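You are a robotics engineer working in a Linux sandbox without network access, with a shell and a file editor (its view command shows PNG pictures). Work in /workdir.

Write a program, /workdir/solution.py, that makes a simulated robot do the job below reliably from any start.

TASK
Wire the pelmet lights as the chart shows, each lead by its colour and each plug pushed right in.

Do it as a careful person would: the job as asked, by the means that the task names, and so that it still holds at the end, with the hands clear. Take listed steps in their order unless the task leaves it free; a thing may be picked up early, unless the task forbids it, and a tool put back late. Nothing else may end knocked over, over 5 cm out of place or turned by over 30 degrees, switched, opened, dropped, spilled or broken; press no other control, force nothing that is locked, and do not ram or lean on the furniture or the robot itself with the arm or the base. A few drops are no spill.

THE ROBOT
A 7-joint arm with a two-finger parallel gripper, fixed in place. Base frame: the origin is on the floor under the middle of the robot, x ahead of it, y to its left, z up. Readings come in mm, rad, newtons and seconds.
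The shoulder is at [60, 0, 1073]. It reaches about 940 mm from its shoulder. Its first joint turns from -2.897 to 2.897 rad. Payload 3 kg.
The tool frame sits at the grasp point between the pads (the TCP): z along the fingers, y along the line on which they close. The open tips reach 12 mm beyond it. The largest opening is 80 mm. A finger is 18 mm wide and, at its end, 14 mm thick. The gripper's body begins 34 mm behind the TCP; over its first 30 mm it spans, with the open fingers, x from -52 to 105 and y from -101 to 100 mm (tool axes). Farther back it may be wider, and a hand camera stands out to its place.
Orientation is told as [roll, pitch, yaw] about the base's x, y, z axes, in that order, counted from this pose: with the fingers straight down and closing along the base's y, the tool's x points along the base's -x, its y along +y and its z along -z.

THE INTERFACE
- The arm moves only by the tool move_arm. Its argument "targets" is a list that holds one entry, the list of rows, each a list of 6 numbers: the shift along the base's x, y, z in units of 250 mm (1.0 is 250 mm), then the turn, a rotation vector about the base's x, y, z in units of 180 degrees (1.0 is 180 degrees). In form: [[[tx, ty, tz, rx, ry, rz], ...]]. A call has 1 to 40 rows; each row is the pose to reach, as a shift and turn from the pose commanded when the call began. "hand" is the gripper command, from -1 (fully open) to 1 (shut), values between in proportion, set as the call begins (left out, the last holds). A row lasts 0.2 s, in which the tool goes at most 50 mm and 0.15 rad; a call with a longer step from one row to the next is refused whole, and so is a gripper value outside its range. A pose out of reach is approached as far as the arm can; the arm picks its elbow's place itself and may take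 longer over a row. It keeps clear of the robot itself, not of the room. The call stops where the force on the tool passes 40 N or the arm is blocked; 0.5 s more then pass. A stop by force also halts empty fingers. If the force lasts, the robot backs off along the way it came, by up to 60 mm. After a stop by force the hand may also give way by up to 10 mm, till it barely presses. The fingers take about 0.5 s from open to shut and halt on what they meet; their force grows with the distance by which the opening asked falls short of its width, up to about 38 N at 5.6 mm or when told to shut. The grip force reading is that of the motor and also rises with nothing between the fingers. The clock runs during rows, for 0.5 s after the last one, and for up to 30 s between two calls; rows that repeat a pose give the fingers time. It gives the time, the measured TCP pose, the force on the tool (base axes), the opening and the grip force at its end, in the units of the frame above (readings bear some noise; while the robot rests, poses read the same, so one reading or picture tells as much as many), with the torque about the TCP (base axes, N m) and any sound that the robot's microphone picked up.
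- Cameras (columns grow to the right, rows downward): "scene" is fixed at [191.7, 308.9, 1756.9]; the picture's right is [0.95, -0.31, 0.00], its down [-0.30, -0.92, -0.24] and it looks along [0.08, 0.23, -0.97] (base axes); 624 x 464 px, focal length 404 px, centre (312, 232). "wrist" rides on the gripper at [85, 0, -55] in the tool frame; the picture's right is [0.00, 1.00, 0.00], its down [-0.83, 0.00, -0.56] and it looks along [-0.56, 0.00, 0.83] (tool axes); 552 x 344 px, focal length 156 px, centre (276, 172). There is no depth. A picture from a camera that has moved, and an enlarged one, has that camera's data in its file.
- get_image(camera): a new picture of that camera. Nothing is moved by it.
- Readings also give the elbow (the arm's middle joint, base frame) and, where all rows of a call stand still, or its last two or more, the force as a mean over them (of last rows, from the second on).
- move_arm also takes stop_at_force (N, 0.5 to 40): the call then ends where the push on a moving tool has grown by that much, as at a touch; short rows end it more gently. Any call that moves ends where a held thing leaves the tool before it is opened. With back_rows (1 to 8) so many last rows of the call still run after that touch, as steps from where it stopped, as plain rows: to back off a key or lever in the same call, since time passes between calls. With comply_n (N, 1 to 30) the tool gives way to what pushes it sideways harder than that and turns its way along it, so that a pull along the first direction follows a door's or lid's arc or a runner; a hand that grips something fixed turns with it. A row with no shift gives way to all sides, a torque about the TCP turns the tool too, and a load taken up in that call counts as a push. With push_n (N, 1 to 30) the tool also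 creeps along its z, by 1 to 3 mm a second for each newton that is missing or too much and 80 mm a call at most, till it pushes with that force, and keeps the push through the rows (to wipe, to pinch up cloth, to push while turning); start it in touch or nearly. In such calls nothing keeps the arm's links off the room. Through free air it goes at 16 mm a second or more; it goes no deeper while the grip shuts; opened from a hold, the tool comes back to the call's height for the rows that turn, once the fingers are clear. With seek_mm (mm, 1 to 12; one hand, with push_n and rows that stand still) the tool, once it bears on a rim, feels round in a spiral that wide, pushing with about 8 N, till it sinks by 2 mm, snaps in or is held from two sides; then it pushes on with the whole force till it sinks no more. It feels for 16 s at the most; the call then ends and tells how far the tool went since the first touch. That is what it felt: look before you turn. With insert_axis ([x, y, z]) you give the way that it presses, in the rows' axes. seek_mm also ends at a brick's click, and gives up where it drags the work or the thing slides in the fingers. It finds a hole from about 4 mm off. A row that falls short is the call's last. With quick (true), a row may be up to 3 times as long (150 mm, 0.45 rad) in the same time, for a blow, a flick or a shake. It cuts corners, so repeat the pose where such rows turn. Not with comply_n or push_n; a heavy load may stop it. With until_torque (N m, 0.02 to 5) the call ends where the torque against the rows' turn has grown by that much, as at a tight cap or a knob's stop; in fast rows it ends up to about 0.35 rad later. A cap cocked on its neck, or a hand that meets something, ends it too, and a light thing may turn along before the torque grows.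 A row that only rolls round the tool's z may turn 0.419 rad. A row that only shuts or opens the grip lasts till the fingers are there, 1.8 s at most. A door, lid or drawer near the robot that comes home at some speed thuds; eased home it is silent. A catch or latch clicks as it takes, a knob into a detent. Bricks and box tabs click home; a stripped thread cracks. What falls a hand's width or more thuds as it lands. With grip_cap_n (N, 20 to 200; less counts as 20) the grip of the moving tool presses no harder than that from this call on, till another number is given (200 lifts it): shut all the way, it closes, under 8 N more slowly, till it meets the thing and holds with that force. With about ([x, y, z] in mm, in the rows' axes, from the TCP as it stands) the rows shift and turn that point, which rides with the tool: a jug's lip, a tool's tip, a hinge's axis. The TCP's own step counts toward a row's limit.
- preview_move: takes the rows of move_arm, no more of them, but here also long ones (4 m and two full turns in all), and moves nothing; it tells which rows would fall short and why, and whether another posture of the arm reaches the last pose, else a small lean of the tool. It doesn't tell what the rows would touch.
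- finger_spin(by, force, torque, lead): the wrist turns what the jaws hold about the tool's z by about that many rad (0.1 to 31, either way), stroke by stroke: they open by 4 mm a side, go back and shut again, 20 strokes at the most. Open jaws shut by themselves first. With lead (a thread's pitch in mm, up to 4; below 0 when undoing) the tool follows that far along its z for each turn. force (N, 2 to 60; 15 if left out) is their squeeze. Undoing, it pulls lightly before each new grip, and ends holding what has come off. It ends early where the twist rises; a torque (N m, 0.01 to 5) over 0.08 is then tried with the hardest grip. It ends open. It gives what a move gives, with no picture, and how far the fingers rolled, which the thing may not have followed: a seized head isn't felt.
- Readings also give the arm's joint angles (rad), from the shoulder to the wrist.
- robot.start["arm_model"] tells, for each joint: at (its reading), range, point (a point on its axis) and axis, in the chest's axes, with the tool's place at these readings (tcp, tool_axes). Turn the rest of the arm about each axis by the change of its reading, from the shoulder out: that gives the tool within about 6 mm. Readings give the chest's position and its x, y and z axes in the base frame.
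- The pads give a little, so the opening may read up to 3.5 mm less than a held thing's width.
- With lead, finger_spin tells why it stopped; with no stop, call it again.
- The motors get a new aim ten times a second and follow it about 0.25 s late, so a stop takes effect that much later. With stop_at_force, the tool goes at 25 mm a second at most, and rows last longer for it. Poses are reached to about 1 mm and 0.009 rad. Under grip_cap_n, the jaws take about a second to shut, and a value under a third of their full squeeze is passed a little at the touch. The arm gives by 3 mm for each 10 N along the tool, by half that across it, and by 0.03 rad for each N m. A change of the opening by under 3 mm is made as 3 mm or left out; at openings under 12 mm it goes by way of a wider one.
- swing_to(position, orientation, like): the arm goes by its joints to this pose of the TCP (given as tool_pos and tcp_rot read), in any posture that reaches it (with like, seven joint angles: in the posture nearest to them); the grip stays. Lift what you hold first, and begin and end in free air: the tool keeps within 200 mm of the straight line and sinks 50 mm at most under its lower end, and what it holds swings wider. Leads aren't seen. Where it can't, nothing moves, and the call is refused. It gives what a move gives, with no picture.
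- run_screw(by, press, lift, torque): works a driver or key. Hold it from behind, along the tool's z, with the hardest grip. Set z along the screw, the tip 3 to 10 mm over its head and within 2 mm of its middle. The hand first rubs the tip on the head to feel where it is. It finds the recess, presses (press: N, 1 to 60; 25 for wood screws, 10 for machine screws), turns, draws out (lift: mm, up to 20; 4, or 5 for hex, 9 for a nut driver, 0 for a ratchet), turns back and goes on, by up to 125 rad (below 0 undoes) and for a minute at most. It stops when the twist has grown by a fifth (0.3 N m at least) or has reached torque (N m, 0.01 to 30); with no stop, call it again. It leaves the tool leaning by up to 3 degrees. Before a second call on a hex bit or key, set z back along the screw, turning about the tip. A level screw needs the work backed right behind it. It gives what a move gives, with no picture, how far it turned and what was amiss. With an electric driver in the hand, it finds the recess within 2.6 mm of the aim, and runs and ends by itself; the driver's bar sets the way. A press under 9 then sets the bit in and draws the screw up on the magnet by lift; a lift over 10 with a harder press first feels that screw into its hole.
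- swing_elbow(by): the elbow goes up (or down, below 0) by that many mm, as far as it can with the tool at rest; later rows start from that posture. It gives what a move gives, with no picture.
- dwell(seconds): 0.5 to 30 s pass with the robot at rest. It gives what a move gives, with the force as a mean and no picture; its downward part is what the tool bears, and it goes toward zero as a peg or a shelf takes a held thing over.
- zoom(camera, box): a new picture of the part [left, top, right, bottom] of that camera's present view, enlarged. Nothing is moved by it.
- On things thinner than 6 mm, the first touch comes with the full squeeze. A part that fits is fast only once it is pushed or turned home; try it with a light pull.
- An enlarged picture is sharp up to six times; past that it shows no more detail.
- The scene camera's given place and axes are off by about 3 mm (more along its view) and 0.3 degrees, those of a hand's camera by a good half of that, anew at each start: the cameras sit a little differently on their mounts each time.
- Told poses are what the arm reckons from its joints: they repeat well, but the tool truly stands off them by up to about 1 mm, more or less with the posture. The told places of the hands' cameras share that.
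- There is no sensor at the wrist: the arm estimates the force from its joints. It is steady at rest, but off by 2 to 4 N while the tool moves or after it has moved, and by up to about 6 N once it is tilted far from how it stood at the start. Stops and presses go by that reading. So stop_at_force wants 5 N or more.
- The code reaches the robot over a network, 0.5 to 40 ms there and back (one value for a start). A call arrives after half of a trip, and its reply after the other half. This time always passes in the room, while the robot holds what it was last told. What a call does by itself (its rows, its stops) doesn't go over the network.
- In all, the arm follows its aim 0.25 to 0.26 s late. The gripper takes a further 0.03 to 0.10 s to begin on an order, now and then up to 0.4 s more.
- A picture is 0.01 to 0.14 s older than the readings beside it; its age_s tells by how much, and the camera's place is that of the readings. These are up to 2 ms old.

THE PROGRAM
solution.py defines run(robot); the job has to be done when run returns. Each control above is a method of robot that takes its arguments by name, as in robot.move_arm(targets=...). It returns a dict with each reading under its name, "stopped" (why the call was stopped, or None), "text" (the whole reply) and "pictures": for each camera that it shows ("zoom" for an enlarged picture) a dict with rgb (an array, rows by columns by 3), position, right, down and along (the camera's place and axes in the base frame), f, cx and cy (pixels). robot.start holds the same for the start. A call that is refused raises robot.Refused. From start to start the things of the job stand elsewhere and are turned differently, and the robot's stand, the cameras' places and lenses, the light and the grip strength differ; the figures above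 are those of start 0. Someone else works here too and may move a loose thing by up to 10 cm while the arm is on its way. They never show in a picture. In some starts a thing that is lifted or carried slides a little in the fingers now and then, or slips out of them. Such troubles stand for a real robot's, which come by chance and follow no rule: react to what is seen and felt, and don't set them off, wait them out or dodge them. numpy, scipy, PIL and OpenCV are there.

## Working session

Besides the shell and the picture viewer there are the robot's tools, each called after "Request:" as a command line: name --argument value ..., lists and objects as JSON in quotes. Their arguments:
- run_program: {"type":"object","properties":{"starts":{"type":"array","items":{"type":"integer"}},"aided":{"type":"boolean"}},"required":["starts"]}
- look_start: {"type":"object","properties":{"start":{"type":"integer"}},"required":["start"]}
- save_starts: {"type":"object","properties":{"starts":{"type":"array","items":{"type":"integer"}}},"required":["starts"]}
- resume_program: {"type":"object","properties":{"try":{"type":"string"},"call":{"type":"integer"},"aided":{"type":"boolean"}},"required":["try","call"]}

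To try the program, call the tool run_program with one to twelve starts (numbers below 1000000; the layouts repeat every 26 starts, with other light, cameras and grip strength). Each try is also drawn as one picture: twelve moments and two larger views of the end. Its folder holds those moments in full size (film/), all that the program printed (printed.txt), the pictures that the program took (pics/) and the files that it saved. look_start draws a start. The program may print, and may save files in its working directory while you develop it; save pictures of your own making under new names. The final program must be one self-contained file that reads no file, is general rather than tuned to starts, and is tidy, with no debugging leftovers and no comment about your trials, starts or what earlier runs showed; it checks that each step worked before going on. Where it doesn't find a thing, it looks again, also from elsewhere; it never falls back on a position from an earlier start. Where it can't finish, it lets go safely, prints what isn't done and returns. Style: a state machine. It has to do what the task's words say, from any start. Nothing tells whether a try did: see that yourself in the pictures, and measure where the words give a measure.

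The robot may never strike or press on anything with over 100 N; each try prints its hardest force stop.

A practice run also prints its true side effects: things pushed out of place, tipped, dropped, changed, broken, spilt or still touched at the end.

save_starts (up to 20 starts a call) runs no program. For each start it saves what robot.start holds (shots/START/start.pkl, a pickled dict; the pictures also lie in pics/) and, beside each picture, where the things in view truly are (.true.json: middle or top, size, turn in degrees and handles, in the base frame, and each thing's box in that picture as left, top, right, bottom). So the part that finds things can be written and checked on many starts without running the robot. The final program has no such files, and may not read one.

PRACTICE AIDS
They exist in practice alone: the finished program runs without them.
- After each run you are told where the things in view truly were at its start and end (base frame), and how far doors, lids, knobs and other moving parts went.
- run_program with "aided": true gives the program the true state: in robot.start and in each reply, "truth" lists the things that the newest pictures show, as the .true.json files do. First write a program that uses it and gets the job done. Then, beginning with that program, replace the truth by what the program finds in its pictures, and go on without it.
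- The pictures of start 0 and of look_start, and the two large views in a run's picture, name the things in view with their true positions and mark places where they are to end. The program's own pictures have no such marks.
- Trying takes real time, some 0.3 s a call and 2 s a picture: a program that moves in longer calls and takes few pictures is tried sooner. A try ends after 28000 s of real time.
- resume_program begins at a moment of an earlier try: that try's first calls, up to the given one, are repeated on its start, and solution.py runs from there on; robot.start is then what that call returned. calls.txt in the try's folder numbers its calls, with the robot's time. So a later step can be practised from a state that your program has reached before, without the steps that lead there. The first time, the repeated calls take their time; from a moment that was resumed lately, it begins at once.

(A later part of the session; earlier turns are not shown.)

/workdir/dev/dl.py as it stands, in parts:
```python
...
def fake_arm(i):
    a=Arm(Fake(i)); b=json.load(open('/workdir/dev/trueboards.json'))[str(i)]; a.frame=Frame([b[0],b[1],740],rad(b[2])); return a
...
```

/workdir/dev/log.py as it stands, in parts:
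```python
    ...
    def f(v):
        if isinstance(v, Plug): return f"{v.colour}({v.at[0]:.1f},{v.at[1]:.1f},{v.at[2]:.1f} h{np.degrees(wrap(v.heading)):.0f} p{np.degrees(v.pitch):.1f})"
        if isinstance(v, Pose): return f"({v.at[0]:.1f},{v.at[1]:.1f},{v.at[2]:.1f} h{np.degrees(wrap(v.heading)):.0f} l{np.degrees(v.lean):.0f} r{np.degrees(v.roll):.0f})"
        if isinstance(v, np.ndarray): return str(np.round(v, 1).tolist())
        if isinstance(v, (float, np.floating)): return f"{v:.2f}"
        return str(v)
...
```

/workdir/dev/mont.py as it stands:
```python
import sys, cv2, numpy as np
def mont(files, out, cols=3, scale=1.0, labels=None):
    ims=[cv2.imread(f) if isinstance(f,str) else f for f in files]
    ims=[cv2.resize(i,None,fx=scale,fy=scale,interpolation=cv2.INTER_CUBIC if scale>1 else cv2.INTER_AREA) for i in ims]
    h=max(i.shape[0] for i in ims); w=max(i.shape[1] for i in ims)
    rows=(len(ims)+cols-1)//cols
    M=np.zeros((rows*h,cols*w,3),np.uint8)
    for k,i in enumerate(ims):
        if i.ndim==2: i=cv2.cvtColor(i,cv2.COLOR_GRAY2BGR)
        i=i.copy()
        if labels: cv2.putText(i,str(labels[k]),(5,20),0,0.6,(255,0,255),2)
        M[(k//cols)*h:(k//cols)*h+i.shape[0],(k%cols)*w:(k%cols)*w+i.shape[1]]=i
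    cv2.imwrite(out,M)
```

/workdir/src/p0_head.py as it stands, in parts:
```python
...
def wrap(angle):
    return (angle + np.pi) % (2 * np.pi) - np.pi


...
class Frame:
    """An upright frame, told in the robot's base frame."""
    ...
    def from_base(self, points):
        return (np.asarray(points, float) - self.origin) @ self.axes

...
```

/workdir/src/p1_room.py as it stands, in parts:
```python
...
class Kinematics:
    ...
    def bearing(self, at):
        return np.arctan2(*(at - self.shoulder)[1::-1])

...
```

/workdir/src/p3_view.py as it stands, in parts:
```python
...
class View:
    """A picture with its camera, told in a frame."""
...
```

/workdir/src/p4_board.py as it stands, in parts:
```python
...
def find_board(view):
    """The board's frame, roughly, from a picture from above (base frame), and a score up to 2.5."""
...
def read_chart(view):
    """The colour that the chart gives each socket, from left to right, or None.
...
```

```bash
cd /workdir && cat src/p8_job.py dev/log.py build.sh
```

```text
# ------------------------------------------------------------------------------- the state machine

class Job:
    """Each state is a method that does one step and gives the next state."""

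    MOST_SURVEYS, MOST_TROUBLES = 22, 10

    def __init__(self, robot):
        self.arm = Arm(robot)
        self.hands = Hands(self.arm)
        self.plugs_in = self.arm.room.plugs_in
        self.chart = self.table = self.plan = None
        self.surveys = self.troubles = 0
        self.tried = []
        self.attempts = dict.fromkeys(COLOURS, 0)

    def run(self):
        state = self.find_board
        while state:
            try:
                state = state()
            except (Trouble, self.arm.robot.Refused) as trouble:
                log("TROUBLE", trouble)
                self.troubles += 1
                state = self.recover if self.troubles < self.MOST_TROUBLES else None

    def find_board(self):
        arm = self.arm
        frame, score = find_board(arm.look(camera="scene"))
        if score < 1.8:
            p = arm.pose
            bearing = arm.kinematics.bearing(p.at) + 0.8
            arm.go(p.at_height(1250), Pose(arm.kinematics.shoulder * [1, 1, 0] + 380 * towards(bearing) + 1250 * Z, p.heading + 0.8))
            frame, score = find_board(arm.look(camera="scene"))
        arm.frame = frame
        self.chart = read_chart(arm.look(CHART_SHEET[::100, ::124].reshape(-1, 3), "scene"))
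        return self.measure_sockets

    def measure_sockets(self):
        arm, views = self.arm, []
        for x, y, z, turn, lean in ((-170, -130, 130, 0, 25), (-60, -150, 140, 55, 10), (-110, -120, 170, 0, -20),
                                    (110, -120, 170, 0, -20), (60, -150, 140, -55, 10), (170, -130, 130, 0, 25)):
            arm.travel(Pose(np.array([x, y, z], float), FACING + rad(turn), rad(lean)), height=140)
            views.append(arm.look())
        board, arm.camera_errors["wrist"] = locate_sockets(views)
        arm.frame = arm.frame.moved(board[:3], board[3])
        log("FRAME", str([float(v) for v in (*arm.frame.origin, arm.frame.yaw)]))
        log("CAM", str(arm.camera_errors["wrist"].tolist()))
        log(self.chart)
        return self.survey

    def empty_sockets(self, colour):
        return [k for k, wanted in enumerate(self.chart) if wanted == colour and k not in self.plugs_in]

    def survey(self):
        arm, views = self.arm, []
        self.surveys += 1
        if self.surveys > self.MOST_SURVEYS:
            return None
        for x in np.array([200, 0, -200]) * np.sign(arm.pose.at[0] + 0.01):
            arm.travel(Pose(np.array([x, -122, 290.0]), FACING, rad(-15)))
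            views.append(arm.look(np.r_[grid([x - 260, x + 260], [-335], [0]), grid([x], [10], [60])]))
        self.table = Survey(views, self.plugs_in)
        log("SURVEY", self.surveys, *[p for c in COLOURS for p in self.table.plugs[c]])
        dump(self.table, self.surveys)
        return self.choose if len(self.plugs_in) < len(SOCKETS) else None

    def choose(self):
        """Finish a begun lead first. Else take one that lies on top, those nearest the board first."""
        table, planner, options = self.table, Planner(self.arm, self.table, self.tried), []
        unfinished = [colour for colour in COLOURS if self.empty_sockets(colour)]
        for colour in unfinished:
            others, ends = [other for other in COLOURS if other != colour], []
            for plug, course in table.courses(colour):
                under = table.length_under(plug, set(others) & set(unfinished)) if plug else 0.0
                rank = under / 150 - 8 * len(table.seated(colour)) + 0.8 * self.attempts[colour]
                found = plug and planner.grip_to_plug_in(plug, 1.2 + 0.3 * self.attempts[colour])
                log("option", colour, plug, "under", under, "grip", found and found[0])
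                ends.append((rank, plug, course, found))
            nearness = np.mean([course[0, 1] for _, _, course, _ in ends] or [0])
            urgent = nearness > -110 and not any(found for *_, found in ends)
            on_top = not self.attempts[colour] and not any(table.length_under(p, others) for p in table.plugs[colour])
            for rank, plug, course, found in ends:
                rank -= nearness / 200
                if found:
                    plan = partial(planner.plan_to_plug_in, found[1], self.empty_sockets(colour))
                    options.append((rank + 0.5 * found[0], plan))
                plan = partial(planner.plan_to_move, colour, plug, course, on_top)
                options.append((rank + (-1 if urgent else 1.5) + course[0, 1] / 300 + (plug is None), plan))
        self.plan = next(filter(None, (plan() for _, plan in sorted(options, key=lambda option: option[0]))), None)
        if self.plan:
            g = self.plan.grip
            log("PLAN", g.colour, g.pose, "slack", g.slack, "twist", np.degrees(g.twist), g.reverse, "to", self.plan.socket)
            return self.take
        log("nothing to do")
        return None

    def take(self):
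        self.tried.append(self.plan.grip.pose)
        self.attempts[self.plan.grip.colour] += 1
        self.hands.take(self.plan.grip)
        return self.carry

    def carry(self):
        self.hands.carry(self.plan)
        return self.let_go if self.plan.socket is None else self.plug_in

    def plug_in(self):
        colour, k = self.plan.grip.colour, self.plan.socket
        if not self.hands.plug_in(k):
            raise Trouble(f"the {colour} plug does not snap in")
        self.plugs_in[k] = seated_plug(k, colour)
        self.attempts[colour] = 0
        self.tried.clear()
        return self.let_go

    def let_go(self):
        self.hands.let_go()
        return self.survey

    def recover(self):
        """Put down what the hand holds, let go, and get back into free air."""
        arm = self.arm
        if arm.opening == 0 and arm.reading["opening"] > 0.8 and arm.pose.at[2] > 25:
            with suppress(Trouble):
                self.hands.put_down()
        with suppress(Trouble):
            self.hands.let_go()
        x, y, z = arm.pose.at
        arm.move(arm.pose.at_height(max(z, 70)), replace(arm.pose, at=np.array([x, min(y, -130), max(z, 170)])), step=25)
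        arm.swing(aloft(np.array([np.clip(x, -150, 150), -190]), 300))
        return self.survey


def run(robot):
    Job(Counted(robot)).run()


LINES = [0]


def log(*a):
    LINES[0] += 1
    if LINES[0] > 3000: raise SystemExit("dev cap")
    def f(v):
        if isinstance(v, Plug): return f"{v.colour}({v.at[0]:.1f},{v.at[1]:.1f},{v.at[2]:.1f} h{np.degrees(wrap(v.heading)):.0f} p{np.degrees(v.pitch):.1f})"
        if isinstance(v, Pose): return f"({v.at[0]:.1f},{v.at[1]:.1f},{v.at[2]:.1f} h{np.degrees(wrap(v.heading)):.0f} l{np.degrees(v.lean):.0f} r{np.degrees(v.roll):.0f})"
        if isinstance(v, np.ndarray): return str(np.round(v, 1).tolist())
        if isinstance(v, (float, np.floating)): return f"{v:.2f}"
        return str(v)
    with open("log.txt", "a") as o: o.write(f"[{CALLS[0]}] " + " ".join(f(v) for v in a) + "\n")


CALLS = [0]


class Counted:
    def __init__(s, r): s.r = r; s.start = r.start; s.Refused = r.Refused
    def __getattr__(s, n):
        def call(**k):
            CALLS[0] += 1
            import time
            CALLS.append(time.time()) if len(CALLS) == 1 else None
            if CALLS[0] > 900 or time.time() - CALLS[1] > 4000: raise SystemExit("dev cap")
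            out = s.last = getattr(s.r, n)(**k)
            with open("joints.txt","a") as o: o.write(f"{CALLS[0]} {n} real {time.time()-CALLS[1]:.0f} cpu {time.process_time():.0f} sim {out.get('time')} {out.get('joint angles')}\n")
            m = [l for l in out["text"].split("\n") if "heard" in l]
            st = out.get("stopped") or ""
            if "out of reach" in out["text"]: log("   <", [l[:150] for l in out["text"].split("\n") if "out of reach" in l or "joint angles" in l])
            if m or (st and "as much as was asked" not in st and "it sank" not in st): log("   <", st[:70], m, out.get("force"))
            return out
        return call


PAINT={"black":(255,0,255),"red":(0,0,255),"blue":(255,128,0),"yellow":(0,255,255)}
def draw_survey(S,traces=True):
    base=np.zeros(MAP.shape,np.uint8)
    nearest=np.argmin([np.abs(MAP[...,0]-v.at[0]) for v in S.views],0)
    for n,v in enumerate(S.views): base[nearest==n]=np.clip(v.sample(v.rgb,MAP)*1.5,0,255)[nearest==n]
    o=base[:,:,::-1].copy()
    for k,c in PAINT.items():
        if k in S.maps: o[S.maps[k]]=(np.array(c)*0.6)
    P=lambda p:tuple(int(round(t)) for t in (p[:2]-MAP_CORNER[:2]))
    for c in COLOURS:
        for k,p in enumerate(S.plugs[c]):
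            cv2.arrowedLine(o,P(p.point(-14)),P(p.point(30)),(255,255,255),1,tipLength=0.2)
        ends=S.plugs[c]+[p for p in S.plugs_in.values() if p.colour==c]
        if traces and ends:
            t=S.trace(ends[0])
            for q in t: cv2.circle(o,P(q),1,(0,255,0),-1)
    return o[::-1].copy()

def dump(S,n):
    import pickle
    cv2.imwrite(f"s{n:02d}.png",draw_survey(S))


def truth(arm,axes):
    m=arm.measured
    for t in arm.robot.last.get('truth',[]):
        if t['name'].endswith(' plug') and np.linalg.norm(arm.frame.from_base(t['centre'])-m.at)<25:
            log("   truth",(arm.frame.from_base(t['centre'])-m.at)@axes,"tilt",t['tilt'])


def truth_near(arm,plug):
    for t in arm.robot.last.get('truth',[]):
        if t['name']==plug.colour+' plug' and np.linalg.norm(arm.frame.from_base(t['centre'])-plug.at)<20:
            log("   lies",arm.frame.from_base(t['centre']),"tilt",t['tilt'])
#!/bin/bash
# usage: build.sh [more files to append]
cd /workdir; cat src/p[0-9]*.py "$@" > solution.py
python3 -m py_compile solution.py && wc -l solution.py
```

```bash
cd /workdir && ls && ls shots | tr '\n' ' ' && ls dev && cat dev/dl.py dev/ed.py dev/mkx.py dev/lg.sh && nproc
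```

```text
__pycache__
build.sh
dev
old
pics
runs
shots
solution.py
src
start0
0 1 10 11 12 13 14 15 16 17 18 19 2 20 21 22 23 24 25 3 4 5 6 7 8 9 __pycache__
_x.py
a1.py
bf.py
boards.json
colstat.py
dl.py
e1.py
ed.py
geo.py
geo2.py
geo3.py
held.py
hovers.pkl
lay.py
lg.sh
lib.py
log.py
m0.png
m1.png
m2.png
mkx.py
mont.py
plugstat.py
pp.py
starts.py
sv.py
t_cal.py
t_cal2.py
t_chart.py
t_chart2.py
t_h.py
t_h2.py
t_ik.py
t_lean.py
t_p2.py
t_plan.py
t_seat.py
t_sing.py
trueboards.json
x1.py
x2.py
x3.py
x4.py
x5.py
import sys,json,glob,pickle,time,re,os
sys.path.insert(0,'/workdir/dev')
from mont import mont
exec(''.join(open(f).read() for f in sorted(glob.glob('/workdir/src/p[0-9]*.py'))))
def pic(f):
    j=json.load(open(f.replace('.png','.json')))
    c={k:(np.array(v) if isinstance(v,list) else v) for k,v in j.items()}
    c['rgb']=cv2.imread(f)[:,:,::-1].copy()
    return c
def frame_of(d):
    m=re.search(r'FRAME (\[.*\])',open(d+('/log.txt' if os.path.exists(d+'/log.txt') else '/printed.txt')).read()); v=json.loads(m.group(1)); return Frame(v[:3],v[3])
def pics(d): return sorted(glob.glob(d+'/pics/*.png'))
class Fake:
    def __init__(s,i): s.start=pickle.load(open(f'/workdir/shots/{i}/start.pkl','rb'))
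def fake_arm(i):
    a=Arm(Fake(i)); b=json.load(open('/workdir/dev/trueboards.json'))[str(i)]; a.frame=Frame([b[0],b[1],740],rad(b[2])); return a
def cam_of(d):
    m=re.search(r'CAM (\[.*\])',open(d+('/log.txt' if os.path.exists(d+'/log.txt') else '/printed.txt')).read()); return np.array(json.loads(m.group(1)))
PAINT={'black':(255,0,255),'red':(0,0,255),'blue':(255,128,0),'yellow':(0,255,255),'metal':(255,255,255)}
def paint(masks,base):
    o=(base[:,:,::-1]*0.7).astype(np.uint8).copy()
    for k,c in PAINT.items():
        if k in masks: o[masks[k]>0.5]=c
    return o
def draw_survey(S,traces=True):
    base=np.zeros(MAP.shape,np.uint8)
    nearest=np.argmin([np.abs(MAP[...,0]-v.at[0]) for v in S.views],0)
    for n,v in enumerate(S.views): base[nearest==n]=np.clip(v.sample(v.rgb,MAP)*1.5,0,255)[nearest==n]
    o=base[:,:,::-1].copy()
    for k,c in PAINT.items():
        if k in S.maps: o[S.maps[k]]=(np.array(c)*0.6)
    P=lambda p:tuple(int(round(t)) for t in (p[:2]-MAP_CORNER[:2]))
    for c in COLOURS:
        for k,p in enumerate(S.plugs[c]):
            cv2.arrowedLine(o,P(p.point(-14)),P(p.point(30)),(255,255,255),1,tipLength=0.2)
        ends=S.plugs[c]+[p for p in S.plugs_in.values() if p.colour==c]
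        if traces and ends:
            t=S.trace(ends[0])
            for q in t: cv2.circle(o,P(q),1,(0,255,0),-1)
    return o[::-1].copy()

def log(*a): pass
def call_pic(d,n):
    "picture taken by call n"
    fs=pics(d)[2:]; calls=[int(l.split()[0]) for l in open(d+'/calls.txt') if l.split()[-1] in('zoom','get_image')]
    return fs[calls.index(n)]
def draw_plug(im,view,plug,col=(0,255,0)):
    R=Rotation.from_euler('ZY',[plug.heading,-plug.pitch]).as_matrix()
    P=grid([-12,12],[-5,5],[-5,5]); sph=unit(np.random.RandomState(0).randn(60,3))*2
    px=view.project(plug.at+(P[:,None]+sph).reshape(-1,3)@R.T)
    cv2.polylines(im,[cv2.convexHull(np.round(px).astype(np.int32))],True,col,1)
def sub(f,a,b,cnt=1):
    f='/workdir/src/'+f if not f.startswith('/') else f
    s=open(f).read(); assert a in s,(f,a); open(f,'w').write(s.replace(a,b,cnt))
def between(f,a,b,new):
    f='/workdir/src/'+f
    s=open(f).read(); i=s.index(a); j=s.index(b,i) if b else len(s); open(f,'w').write(s[:i]+new+s[j:])
# usage: mkx.py run_start exp.py  -> builds solution.py for a resumed experiment
exec(open('/workdir/dev/dl.py').read())
d='/workdir/runs/'+sys.argv[1]
j=json.load(open(d+'/pics/000_wrist.json'))
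i=int(d.split('start')[-1])
S=pickle.load(open(f'/workdir/shots/{i}/start.pkl','rb'))
P={k:(np.array(v).tolist() if k!='rgb' else None) for k,v in S['pictures']['wrist'].items()}
P2={k:(np.array(v).tolist() if k!='rgb' else None) for k,v in S['pictures']['scene'].items()}
st={k:S[k] for k in ('arm_model','chest position','tool_pos','tcp_rot','opening')}
F=frame_of(d)
head=f'''
ST={json.loads(json.dumps(st,default=lambda a:np.array(a).tolist()))!r}
PW={P!r}
PS={P2!r}
def resumed(robot):
    r=Counted(robot); now=robot.start
    pw={{k:np.array(v) for k,v in PW.items()}}; pw['rgb']=np.zeros((344,552,3),np.uint8)
    ps={{k:np.array(v) for k,v in PS.items()}}; ps['rgb']=np.zeros((464,624,3),np.uint8)
    r.start=dict(ST,pictures={{'wrist':pw,'scene':ps}})
    job=Job(r); a=job.arm
    a.frame=Frame({F.origin.tolist()},{F.yaw}); a.camera_errors['wrist']=np.array({cam_of(d).tolist()})
    a.reading=r.dwell(seconds=0.5); a.settle(); a.opening=0 if a.reading['opening']<16 else a.reading['opening']
    job.chart=['blue','black','black','red','blue','yellow','red','yellow']
    return job
def P_(*a):
    log(*a); print(open('log.txt').read().splitlines()[-1])
def tr(a,label=''):
    a.robot.zoom(camera='wrist',box=[200,100,350,200]); m=a.measured
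    axes=m.axes@Pose(0,0.0,LEAN).axes.T
    for t in a.robot.last.get('truth',[]):
        if t['name'].endswith(' plug') and np.linalg.norm(a.frame.from_base(t['centre'])-m.at)<40:
            P_(label,'hand',m,'plug',a.frame.from_base(t['centre']),'inhand',(a.frame.from_base(t['centre'])-m.at)@axes,'tilt',t['tilt'],t.get('foot_top_z'),'F',np.array(a.reading['force'])@a.frame.axes,'T',np.array(a.reading['torque'])@a.frame.axes*1000,a.snapped)
'''
open('/workdir/dev/_x.py','w').write(head+open(sys.argv[2]).read())
os.system('/workdir/build.sh dev/log.py dev/_x.py')
#!/bin/bash
# usage: lg.sh run_start [from to]
grep -vE "option|FRAME|CAM|\['blue|SURVEY" /workdir/runs/$1/log.txt | sed -E 's/move_arm stopped in row [0-9]+: //; s/the force on the tool changed by as much as was asked.*tool got/felt/' | cut -c1-${4:-130} | sed -n "${2:-1},${3:-400}p"
2
```

View /workdir/start0/pics/000_scene.png

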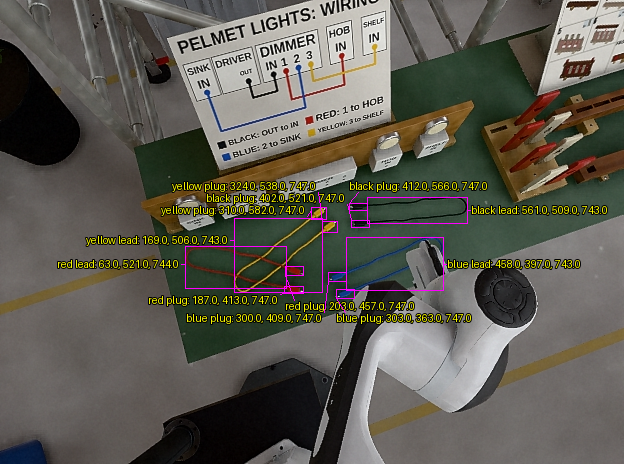

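```bash
cd /workdir && cat > dev/t_fb.py <<'EOF'
exec(open('/workdir/dev/dl.py').read())
ims=[]
for i in range(26):
    a=fake_arm(i); F=a.frame; S=a.robot.start
    v=View(S['pictures']['scene'],Frame()); f,s=find_board(v)
    w=View(S['pictures']['wrist'],Frame()); f2,s2=find_board(w)
    ch=read_chart(View(S['pictures']['scene'],f))
    p=a.pose
    print(i,round(s,2),np.round(F.from_base(f.origin)),round(np.degrees(wrap(f.yaw-F.yaw)),1),'| wrist',round(s2,2),np.round(F.from_base(f2.origin)),'| chart',ch is not None,'| hand',np.round(p.at),round(np.degrees(p.heading)),'shoulder',np.round(F.from_base(a.kinematics.shoulder)),'bearing hand',round(np.degrees(a.kinematics.bearing(np.array(S['tool_pos'])))),'board',round(np.degrees(a.kinematics.bearing(F.origin))))
    ims.append(cv2.resize(v.rgb[:,:,::-1],None,fx=0.5,fy=0.5,interpolation=cv2.INTER_AREA))
ims+= [ims[0]*0]*4
cv2.imwrite('/workdir/dev/m0.png',np.vstack([np.hstack(ims[r*6:r*6+6]) for r in range(5)]))
EOF
python3 dev/t_fb.py; cat dev/t_plan.py
```

```text
0 2.29 [-8.  7.  0.] 0.1 | wrist 1.19 [239. -13.   0.] | chart True | hand [  78. -359.  306.] 0 shoulder [-265. -634.  333.] bearing hand 39 board 67
1 2.36 [-1.  5.  0.] 0.3 | wrist 2.0 [-2. -0.  0.] | chart True | hand [-241. -129.  351.] -315 shoulder [-132. -642.  333.] bearing hand 57 board 33
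2 2.4 [ 1. -4.  0.] -0.2 | wrist 1.0 [312.  -6.   0.] | chart True | hand [  63. -551.  312.] 0 shoulder [-265. -634.  333.] bearing hand 14 board 67
3 2.32 [ 4. -1.  0.] 0.1 | wrist 1.99 [ 4. -7.  0.] | chart True | hand [ 298. -307.  352.] -270 shoulder [ 325. -624.  333.] bearing hand 5 board 28
4 2.29 [-1. -3.  0.] -0.2 | wrist 1.08 [250.  -2.   0.] | chart True | hand [  47. -554.  373.] 0 shoulder [-265. -634.  333.] bearing hand 14 board 67
5 2.37 [ 7. -1.  0.] -0.1 | wrist 2.04 [ 0. -3.  0.] | chart True | hand [-331.  -99.  392.] 0 shoulder [-265. -584.  333.] bearing hand 98 board 66
6 2.33 [3. 3. 0.] -0.0 | wrist 1.39 [252.   2.   0.] | chart True | hand [  33. -260.  316.] 0 shoulder [-315. -584.  333.] bearing hand 43 board 62
7 2.19 [2. 5. 0.] 0.2 | wrist 1.48 [248.  -3.   0.] | chart True | hand [  42. -392.  364.] 0 shoulder [-265. -634.  333.] bearing hand 38 board 67
8 1.48 [248.   3.   0.] 0.3 | wrist 1.6 [23.  3.  0.] | chart False | hand [ -11. -120.  384.] 0 shoulder [-265. -584.  333.] bearing hand 61 board 66
9 2.25 [-0.  4.  0.] -0.0 | wrist 2.0 [-2.  0.  0.] | chart True | hand [-287.  -80.  355.] 0 shoulder [-265. -634.  333.] bearing hand 92 board 67
10 2.34 [3. 2. 0.] 0.1 | wrist 1.85 [10.  1.  0.] | chart True | hand [-204. -230.  312.] 0 shoulder [-265. -634.  333.] bearing hand 81 board 67
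11 2.23 [-3.  3.  0.] 0.3 | wrist 1.74 [1. 2. 0.] | chart True | hand [-223. -149.  351.] -225 shoulder [-267. -592.  333.] bearing hand -51 board -69
12 2.37 [-3.  0.  0.] -0.0 | wrist 0.98 [ 728. -203.    0.] | chart True | hand [ 203. -459.  297.] 0 shoulder [-215. -684.  333.] bearing hand 28 board 73
13 2.31 [ 1. -4.  0.] 0.1 | wrist 1.82 [-6. -2.  0.] | chart True | hand [-274. -229.  327.] 0 shoulder [-265. -634.  333.] bearing hand 91 board 67
14 2.25 [-5. -2.  0.] -0.3 | wrist 2.09 [-5. -9.  0.] | chart True | hand [ -15. -274.  382.] -315 shoulder [  17. -691.  333.] bearing hand 49 board 46
15 2.18 [ 3. -1.  0.] 0.1 | wrist 1.97 [-0. -2.  0.] | chart True | hand [-284. -135.  367.] -315 shoulder [-133. -642.  333.] bearing hand 62 board 33
16 2.34 [-5. -2.  0.] -0.2 | wrist 1.42 [255.   2.   0.] | chart True | hand [  31. -439.  369.] 0 shoulder [-265. -584.  333.] bearing hand 26 board 66
17 2.36 [3. 5. 0.] -0.2 | wrist 1.89 [7. 4. 0.] | chart True | hand [-235. -253.  312.] 0 shoulder [-265. -634.  333.] bearing hand 85 board 67
18 2.37 [-4. -0.  0.] -0.1 | wrist 1.25 [253.  -3.   0.] | chart True | hand [  48. -509.  387.] 0 shoulder [-265. -634.  333.] bearing hand 22 board 67
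19 2.24 [11. -4.  0.] -0.5 | wrist 1.78 [ 0. -4.  0.] | chart True | hand [ -43. -352.  400.] 0 shoulder [-315. -584.  333.] bearing hand 40 board 62
20 2.25 [-5.  1.  0.] -0.1 | wrist 1.03 [244.  -4.   0.] | chart True | hand [  89. -490.  372.] 0 shoulder [-215. -684.  333.] bearing hand 33 board 73
21 2.17 [ 4. -1.  0.] -0.3 | wrist 1.42 [154.   3.   0.] | chart True | hand [  20. -255.  368.] 0 shoulder [-215. -684.  333.] bearing hand 61 board 73
22 2.07 [0. 1. 0.] 0.2 | wrist 2.03 [ 1. -8.  0.] | chart True | hand [-211. -125.  311.] -315 shoulder [-133. -642.  333.] bearing hand 54 board 33
23 2.19 [2. 7. 0.] -0.1 | wrist 2.1 [ 2. -1.  0.] | chart True | hand [   7. -302.  388.] -315 shoulder [-233. -592.  333.] bearing hand 5 board 24
24 2.29 [6. 2. 0.] 0.2 | wrist 1.37 [ 6. -7.  0.] | chart True | hand [ 228. -445.  328.] -315 shoulder [-133. -642.  333.] bearing hand -16 board 33
25 1.88 [6. 5. 0.] 0.2 | wrist 1.69 [ 3. -1.  0.] | chart True | hand [ -84. -162.  313.] 0 shoulder [-265. -534.  333.] bearing hand 64 board 64
exec(open('/workdir/dev/dl.py').read())
exec(open('/workdir/dev/log.py').read().split('CALLS = [0]')[0].replace('with open("log.txt", "a") as o: o.write(f"[{CALLS[0]}] " + " ".join(f(v) for v in a) + "\\n")','print(*[f(v) for v in a])'))
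def first_survey(d):
    i=int(d.split('start')[-1])%26; fr=frame_of(d)
    try: ce=cam_of(d)
    except: ce=np.zeros(6)
    V=[View(pic(f),fr).corrected(ce) for f in pics(d) if 'zoom' in f]
    V=[v for v in V if 250<v.at[2]<450][:3]
    return i,fr,V
for d in sys.argv[1:]:
    i,fr,V=first_survey(d)
    if len(V)<3: print(d,'no survey'); continue
    job=Job(Fake(i)); job.arm.frame=fr; job.chart=['blue','black','black','red','blue','yellow','red','yellow']
    t=time.time(); job.table=Survey(V,job.plugs_in); print('==',d); job.choose(); print('time',round(time.time()-t,1))
```

```bash
cd /workdir && cat dev/pp.py && dev/lg.sh 016_start18 1 200 | awk -F'[][]' '$2>150 && $2<260' | head -50; sed -n 178,200p runs/016_start18/calls.txt | cut -c1-100; ls runs/016_start18 runs/016_start18/film
```

```text
exec(open('/workdir/dev/dl.py').read())
fs=[];lb=[]
sc=float(sys.argv[1]); cols=int(sys.argv[2])
for a in sys.argv[3:]:
    d,cs=a.split(':')
    for c in cs.split(','):
        fs.append(call_pic('/workdir/runs/'+d,int(c))); lb.append(d[-2:]+' '+c)
mont(fs,'/workdir/dev/m0.png',cols,sc,labels=lb)
[153]    truth [0.8, 0.1, -10.5]
[155]    truth [0.5, 0.5, -10.5]
[155] held below 9.40 above 5.40 z -10.30 pitch 1.76 tip -9.56 hole [-0.1, 0.0, 0.2]
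[157]    < stopped in row 18: the force on the tool changed by as much as was ask ['heard: snap'] [3.0, 4.7, -2.2]
[157] pressed 22 True [-0.4, 14.0, -0.9]
[166] spot [320.0, -170.0, 7.0] 0.00 hang 489.00 shift False
[166] PLAN yellow (-225.6,-111.5,12.0 h20 l0 r0) slack 114.00 twist -20.00 False to None
[169] cable off by [-0.6, 0.8, 0.0]
[172] shut 2.70 -0.86
[176] SWING (-35.2,-156.7,524.7 h90 l55 r0) [2.241, -0.929, -0.993, 2.36, -0.798, 0.499, 0.072] [1.2, -0.5, -0.1, 2.4, 0.8, 0.5, -
[194] spot [0.0, -230.0, 7.0] 0.61
[194] PLAN yellow (176.6,-243.3,15.3 h-104 l25 r0) slack 0.00 twist -24.00 False to 7
[197] hover yellow(187.8,-278.9,11.0 h-59 p25.5) 0.78 2.19
[197] TROUBLE the yellow plug is not where it was seen
[207] spot [-340.0, -210.0, 7.0] 180.00 hang 603.00 shift False
[207] PLAN red (-76.6,-250.1,15.3 h168 l-25 r0) slack 0.00 twist 0.00 True to None
[210] hover red(-72.5,-251.0,7.0 h-11 p-13.2) 0.94 2.62
[212] hover red(-72.2,-251.0,8.9 h-10 p-12.4) 0.64 2.62
[215] shut 12.90 0.05
[222] SWING (107.5,-210.0,339.0 h90 l37 r0) [2.032, -0.361, -1.21, 2.365, 0.243, 0.454, -0.993] [0.8, -0.1, -0.0, 2.3, 0.8, 0.6, -
[236] spot [-340.0, -230.0, 7.0] 195.00 hang 537.00 shift False
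[236] PLAN yellow (147.8,-85.7,12.0 h66 l0 r0) slack 66.00 twist 0.00 True to None
[239] TROUBLE the yellow lead is not where it was seen
[249] spot [-300.0, -215.0, 7.0] 0.86
[249] PLAN red (153.0,-187.5,15.3 h42 l25 r0) slack 0.00 twist 0.00 False to 6
[252] hover red(154.0,-187.2,11.0 h40 p-8.2) 0.94 1.25
[254] hover red(156.4,-185.1,7.8 h40 p-2.8) 0.91 0.88
[257] shut 13.10 0.30
178 363.4 s move_arm
179 365.8 s move_arm
180 367.9 s move_arm
181 369.8 s move_arm
182 371.9 s move_arm
183 374.3 s move_arm
184 376.2 s move_arm
185 384.7 s move_arm
186 386.0 s move_arm
187 387.4 s move_arm
188 389.9 s move_arm
189 392.0 s move_arm
190 392.0 s zoom
191 393.9 s move_arm
192 393.9 s zoom
193 395.7 s move_arm
194 395.7 s zoom
195 400.0 s move_arm
196 404.1 s move_arm
197 404.1 s zoom
198 405.4 s move_arm
199 406.7 s move_arm
200 408.0 s move_arm
runs/016_start18:
calls.txt
film
film.png
joints.txt
log.txt
pics
printed.txt
s01.png
s02.png
s03.png
s04.png
s05.png
s06.png
s07.png
s08.png
s09.png
s10.png
s11.png
s12.png
s13.png
s14.png
s15.png
s16.png
solution.py

runs/016_start18/film:
00_0s.png
01_32s.png
02_54s.png
03_101s.png
04_159s.png
05_244s.png
06_307s.png
07_429s.png
08_601s.png
09_782s.png
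10_872s.png
11_970s.png
```

```bash
cd /workdir && python3 dev/pp.py 0.9 3 016_start18:190,192,194,197,203,205 2>&1 | tail -3; sed -n 200,208p runs/016_start18/calls.txt
```

```text
200 408.0 s move_arm
201 411.6 s swing_to
202 413.7 s move_arm
203 413.8 s zoom
204 415.5 s move_arm
205 415.5 s zoom
206 417.2 s move_arm
207 417.3 s zoom
208 421.8 s move_arm
```

View /workdir/dev/m0.png

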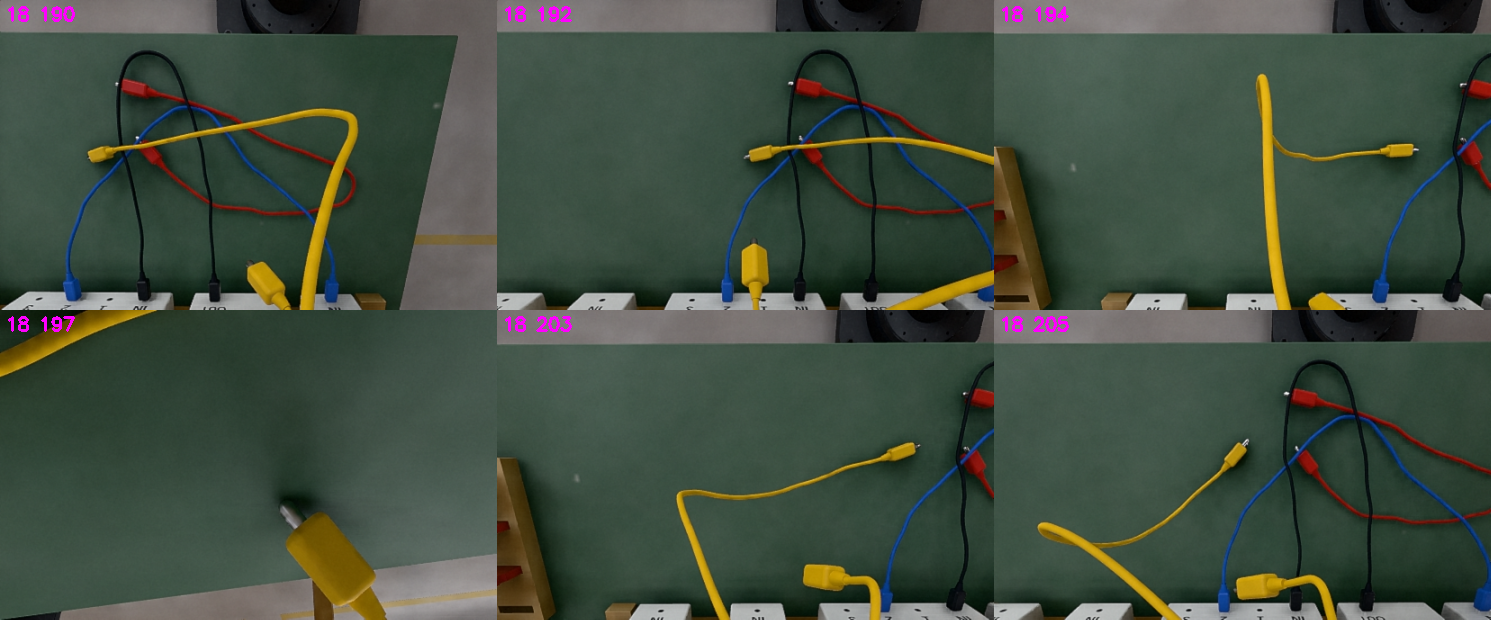

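```bash
cd /workdir && python3 -c "
import cv2,numpy as np
a=cv2.imread('runs/016_start18/film/07_429s.png'); print(a.shape)
cv2.imwrite('dev/m0.png',a)
"; sed -n 200,232p runs/016_start18/calls.txt | tr '\n' ';'; ls runs/012_start0/film; grep -n "slack\|TROUBLE" runs/012_start0/log.txt | cut -c1-120 | head -20
```

```text
(400, 640, 3)
200 408.0 s move_arm;201 411.6 s swing_to;202 413.7 s move_arm;203 413.8 s zoom;204 415.5 s move_arm;205 415.5 s zoom;206 417.2 s move_arm;207 417.3 s zoom;208 421.8 s move_arm;209 423.9 s move_arm;210 424.0 s zoom;211 425.2 s move_arm;212 425.2 s zoom;213 426.2 s move_arm;214 428.6 s move_arm;215 429.9 s move_arm;216 442.5 s move_arm;217 450.4 s move_arm;218 458.3 s move_arm;219 461.1 s move_arm;220 463.4 s move_arm;221 465.5 s move_arm;222 467.6 s move_arm;223 470.4 s swing_to;224 472.8 s move_arm;225 475.1 s move_arm;226 483.6 s move_arm;227 485.7 s move_arm;228 487.1 s move_arm;229 488.4 s move_arm;230 490.9 s move_arm;231 493.0 s move_arm;232 493.0 s zoom;00_0s.png
01_56s.png
02_115s.png
03_189s.png
04_331s.png
05_493s.png
06_794s.png
07_1044s.png
08_1291s.png
09_1606s.png
10_1878s.png
11_2246s.png
6:[20] MOVE black (139.7,-80.7,16.3 h123 l25 r0) slack 54.00 twist -38.00 False
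13:[35] MOVE yellow (-67.0,-66.0,16.3 h56 l25 r0) slack 54.00 twist 38.00 False
40:[92] MOVE red (-41.7,-162.5,16.3 h27 l25 r0) slack 30.00 twist 0.00 True
57:[121] TROUBLE no snap
69:[145] TROUBLE no snap
81:[169] TROUBLE no snap
93:[193] TROUBLE no snap
106:[217] TROUBLE no snap
119:[241] TROUBLE no snap
131:[265] TROUBLE no snap
134:[275] MOVE blue (-78.4,-226.0,13.5 h41 l0 r0) slack 42.00 twist 0.00 False
160:[325] TROUBLE no snap
163:[335] MOVE black (-104.5,-164.9,16.3 h170 l25 r0) slack 66.00 twist -55.00 False
170:[350] MOVE black (-151.7,-64.0,16.3 h87 l25 r0) slack 66.00 twist 0.00 False
174:[355] TROUBLE the fingers shut to 0 mm, which is no cable
177:[363] MOVE black (-153.8,-60.1,16.3 h112 l25 r0) slack 66.00 twist 20.00 False
178:[365] TROUBLE the black lead is not where it was seen
181:[373] MOVE black (-152.2,-60.8,16.3 h86 l25 r0) slack 66.00 twist 0.00 False
185:[378] TROUBLE the fingers shut to 0 mm, which is no cable
198:[400] TROUBLE no snap
```

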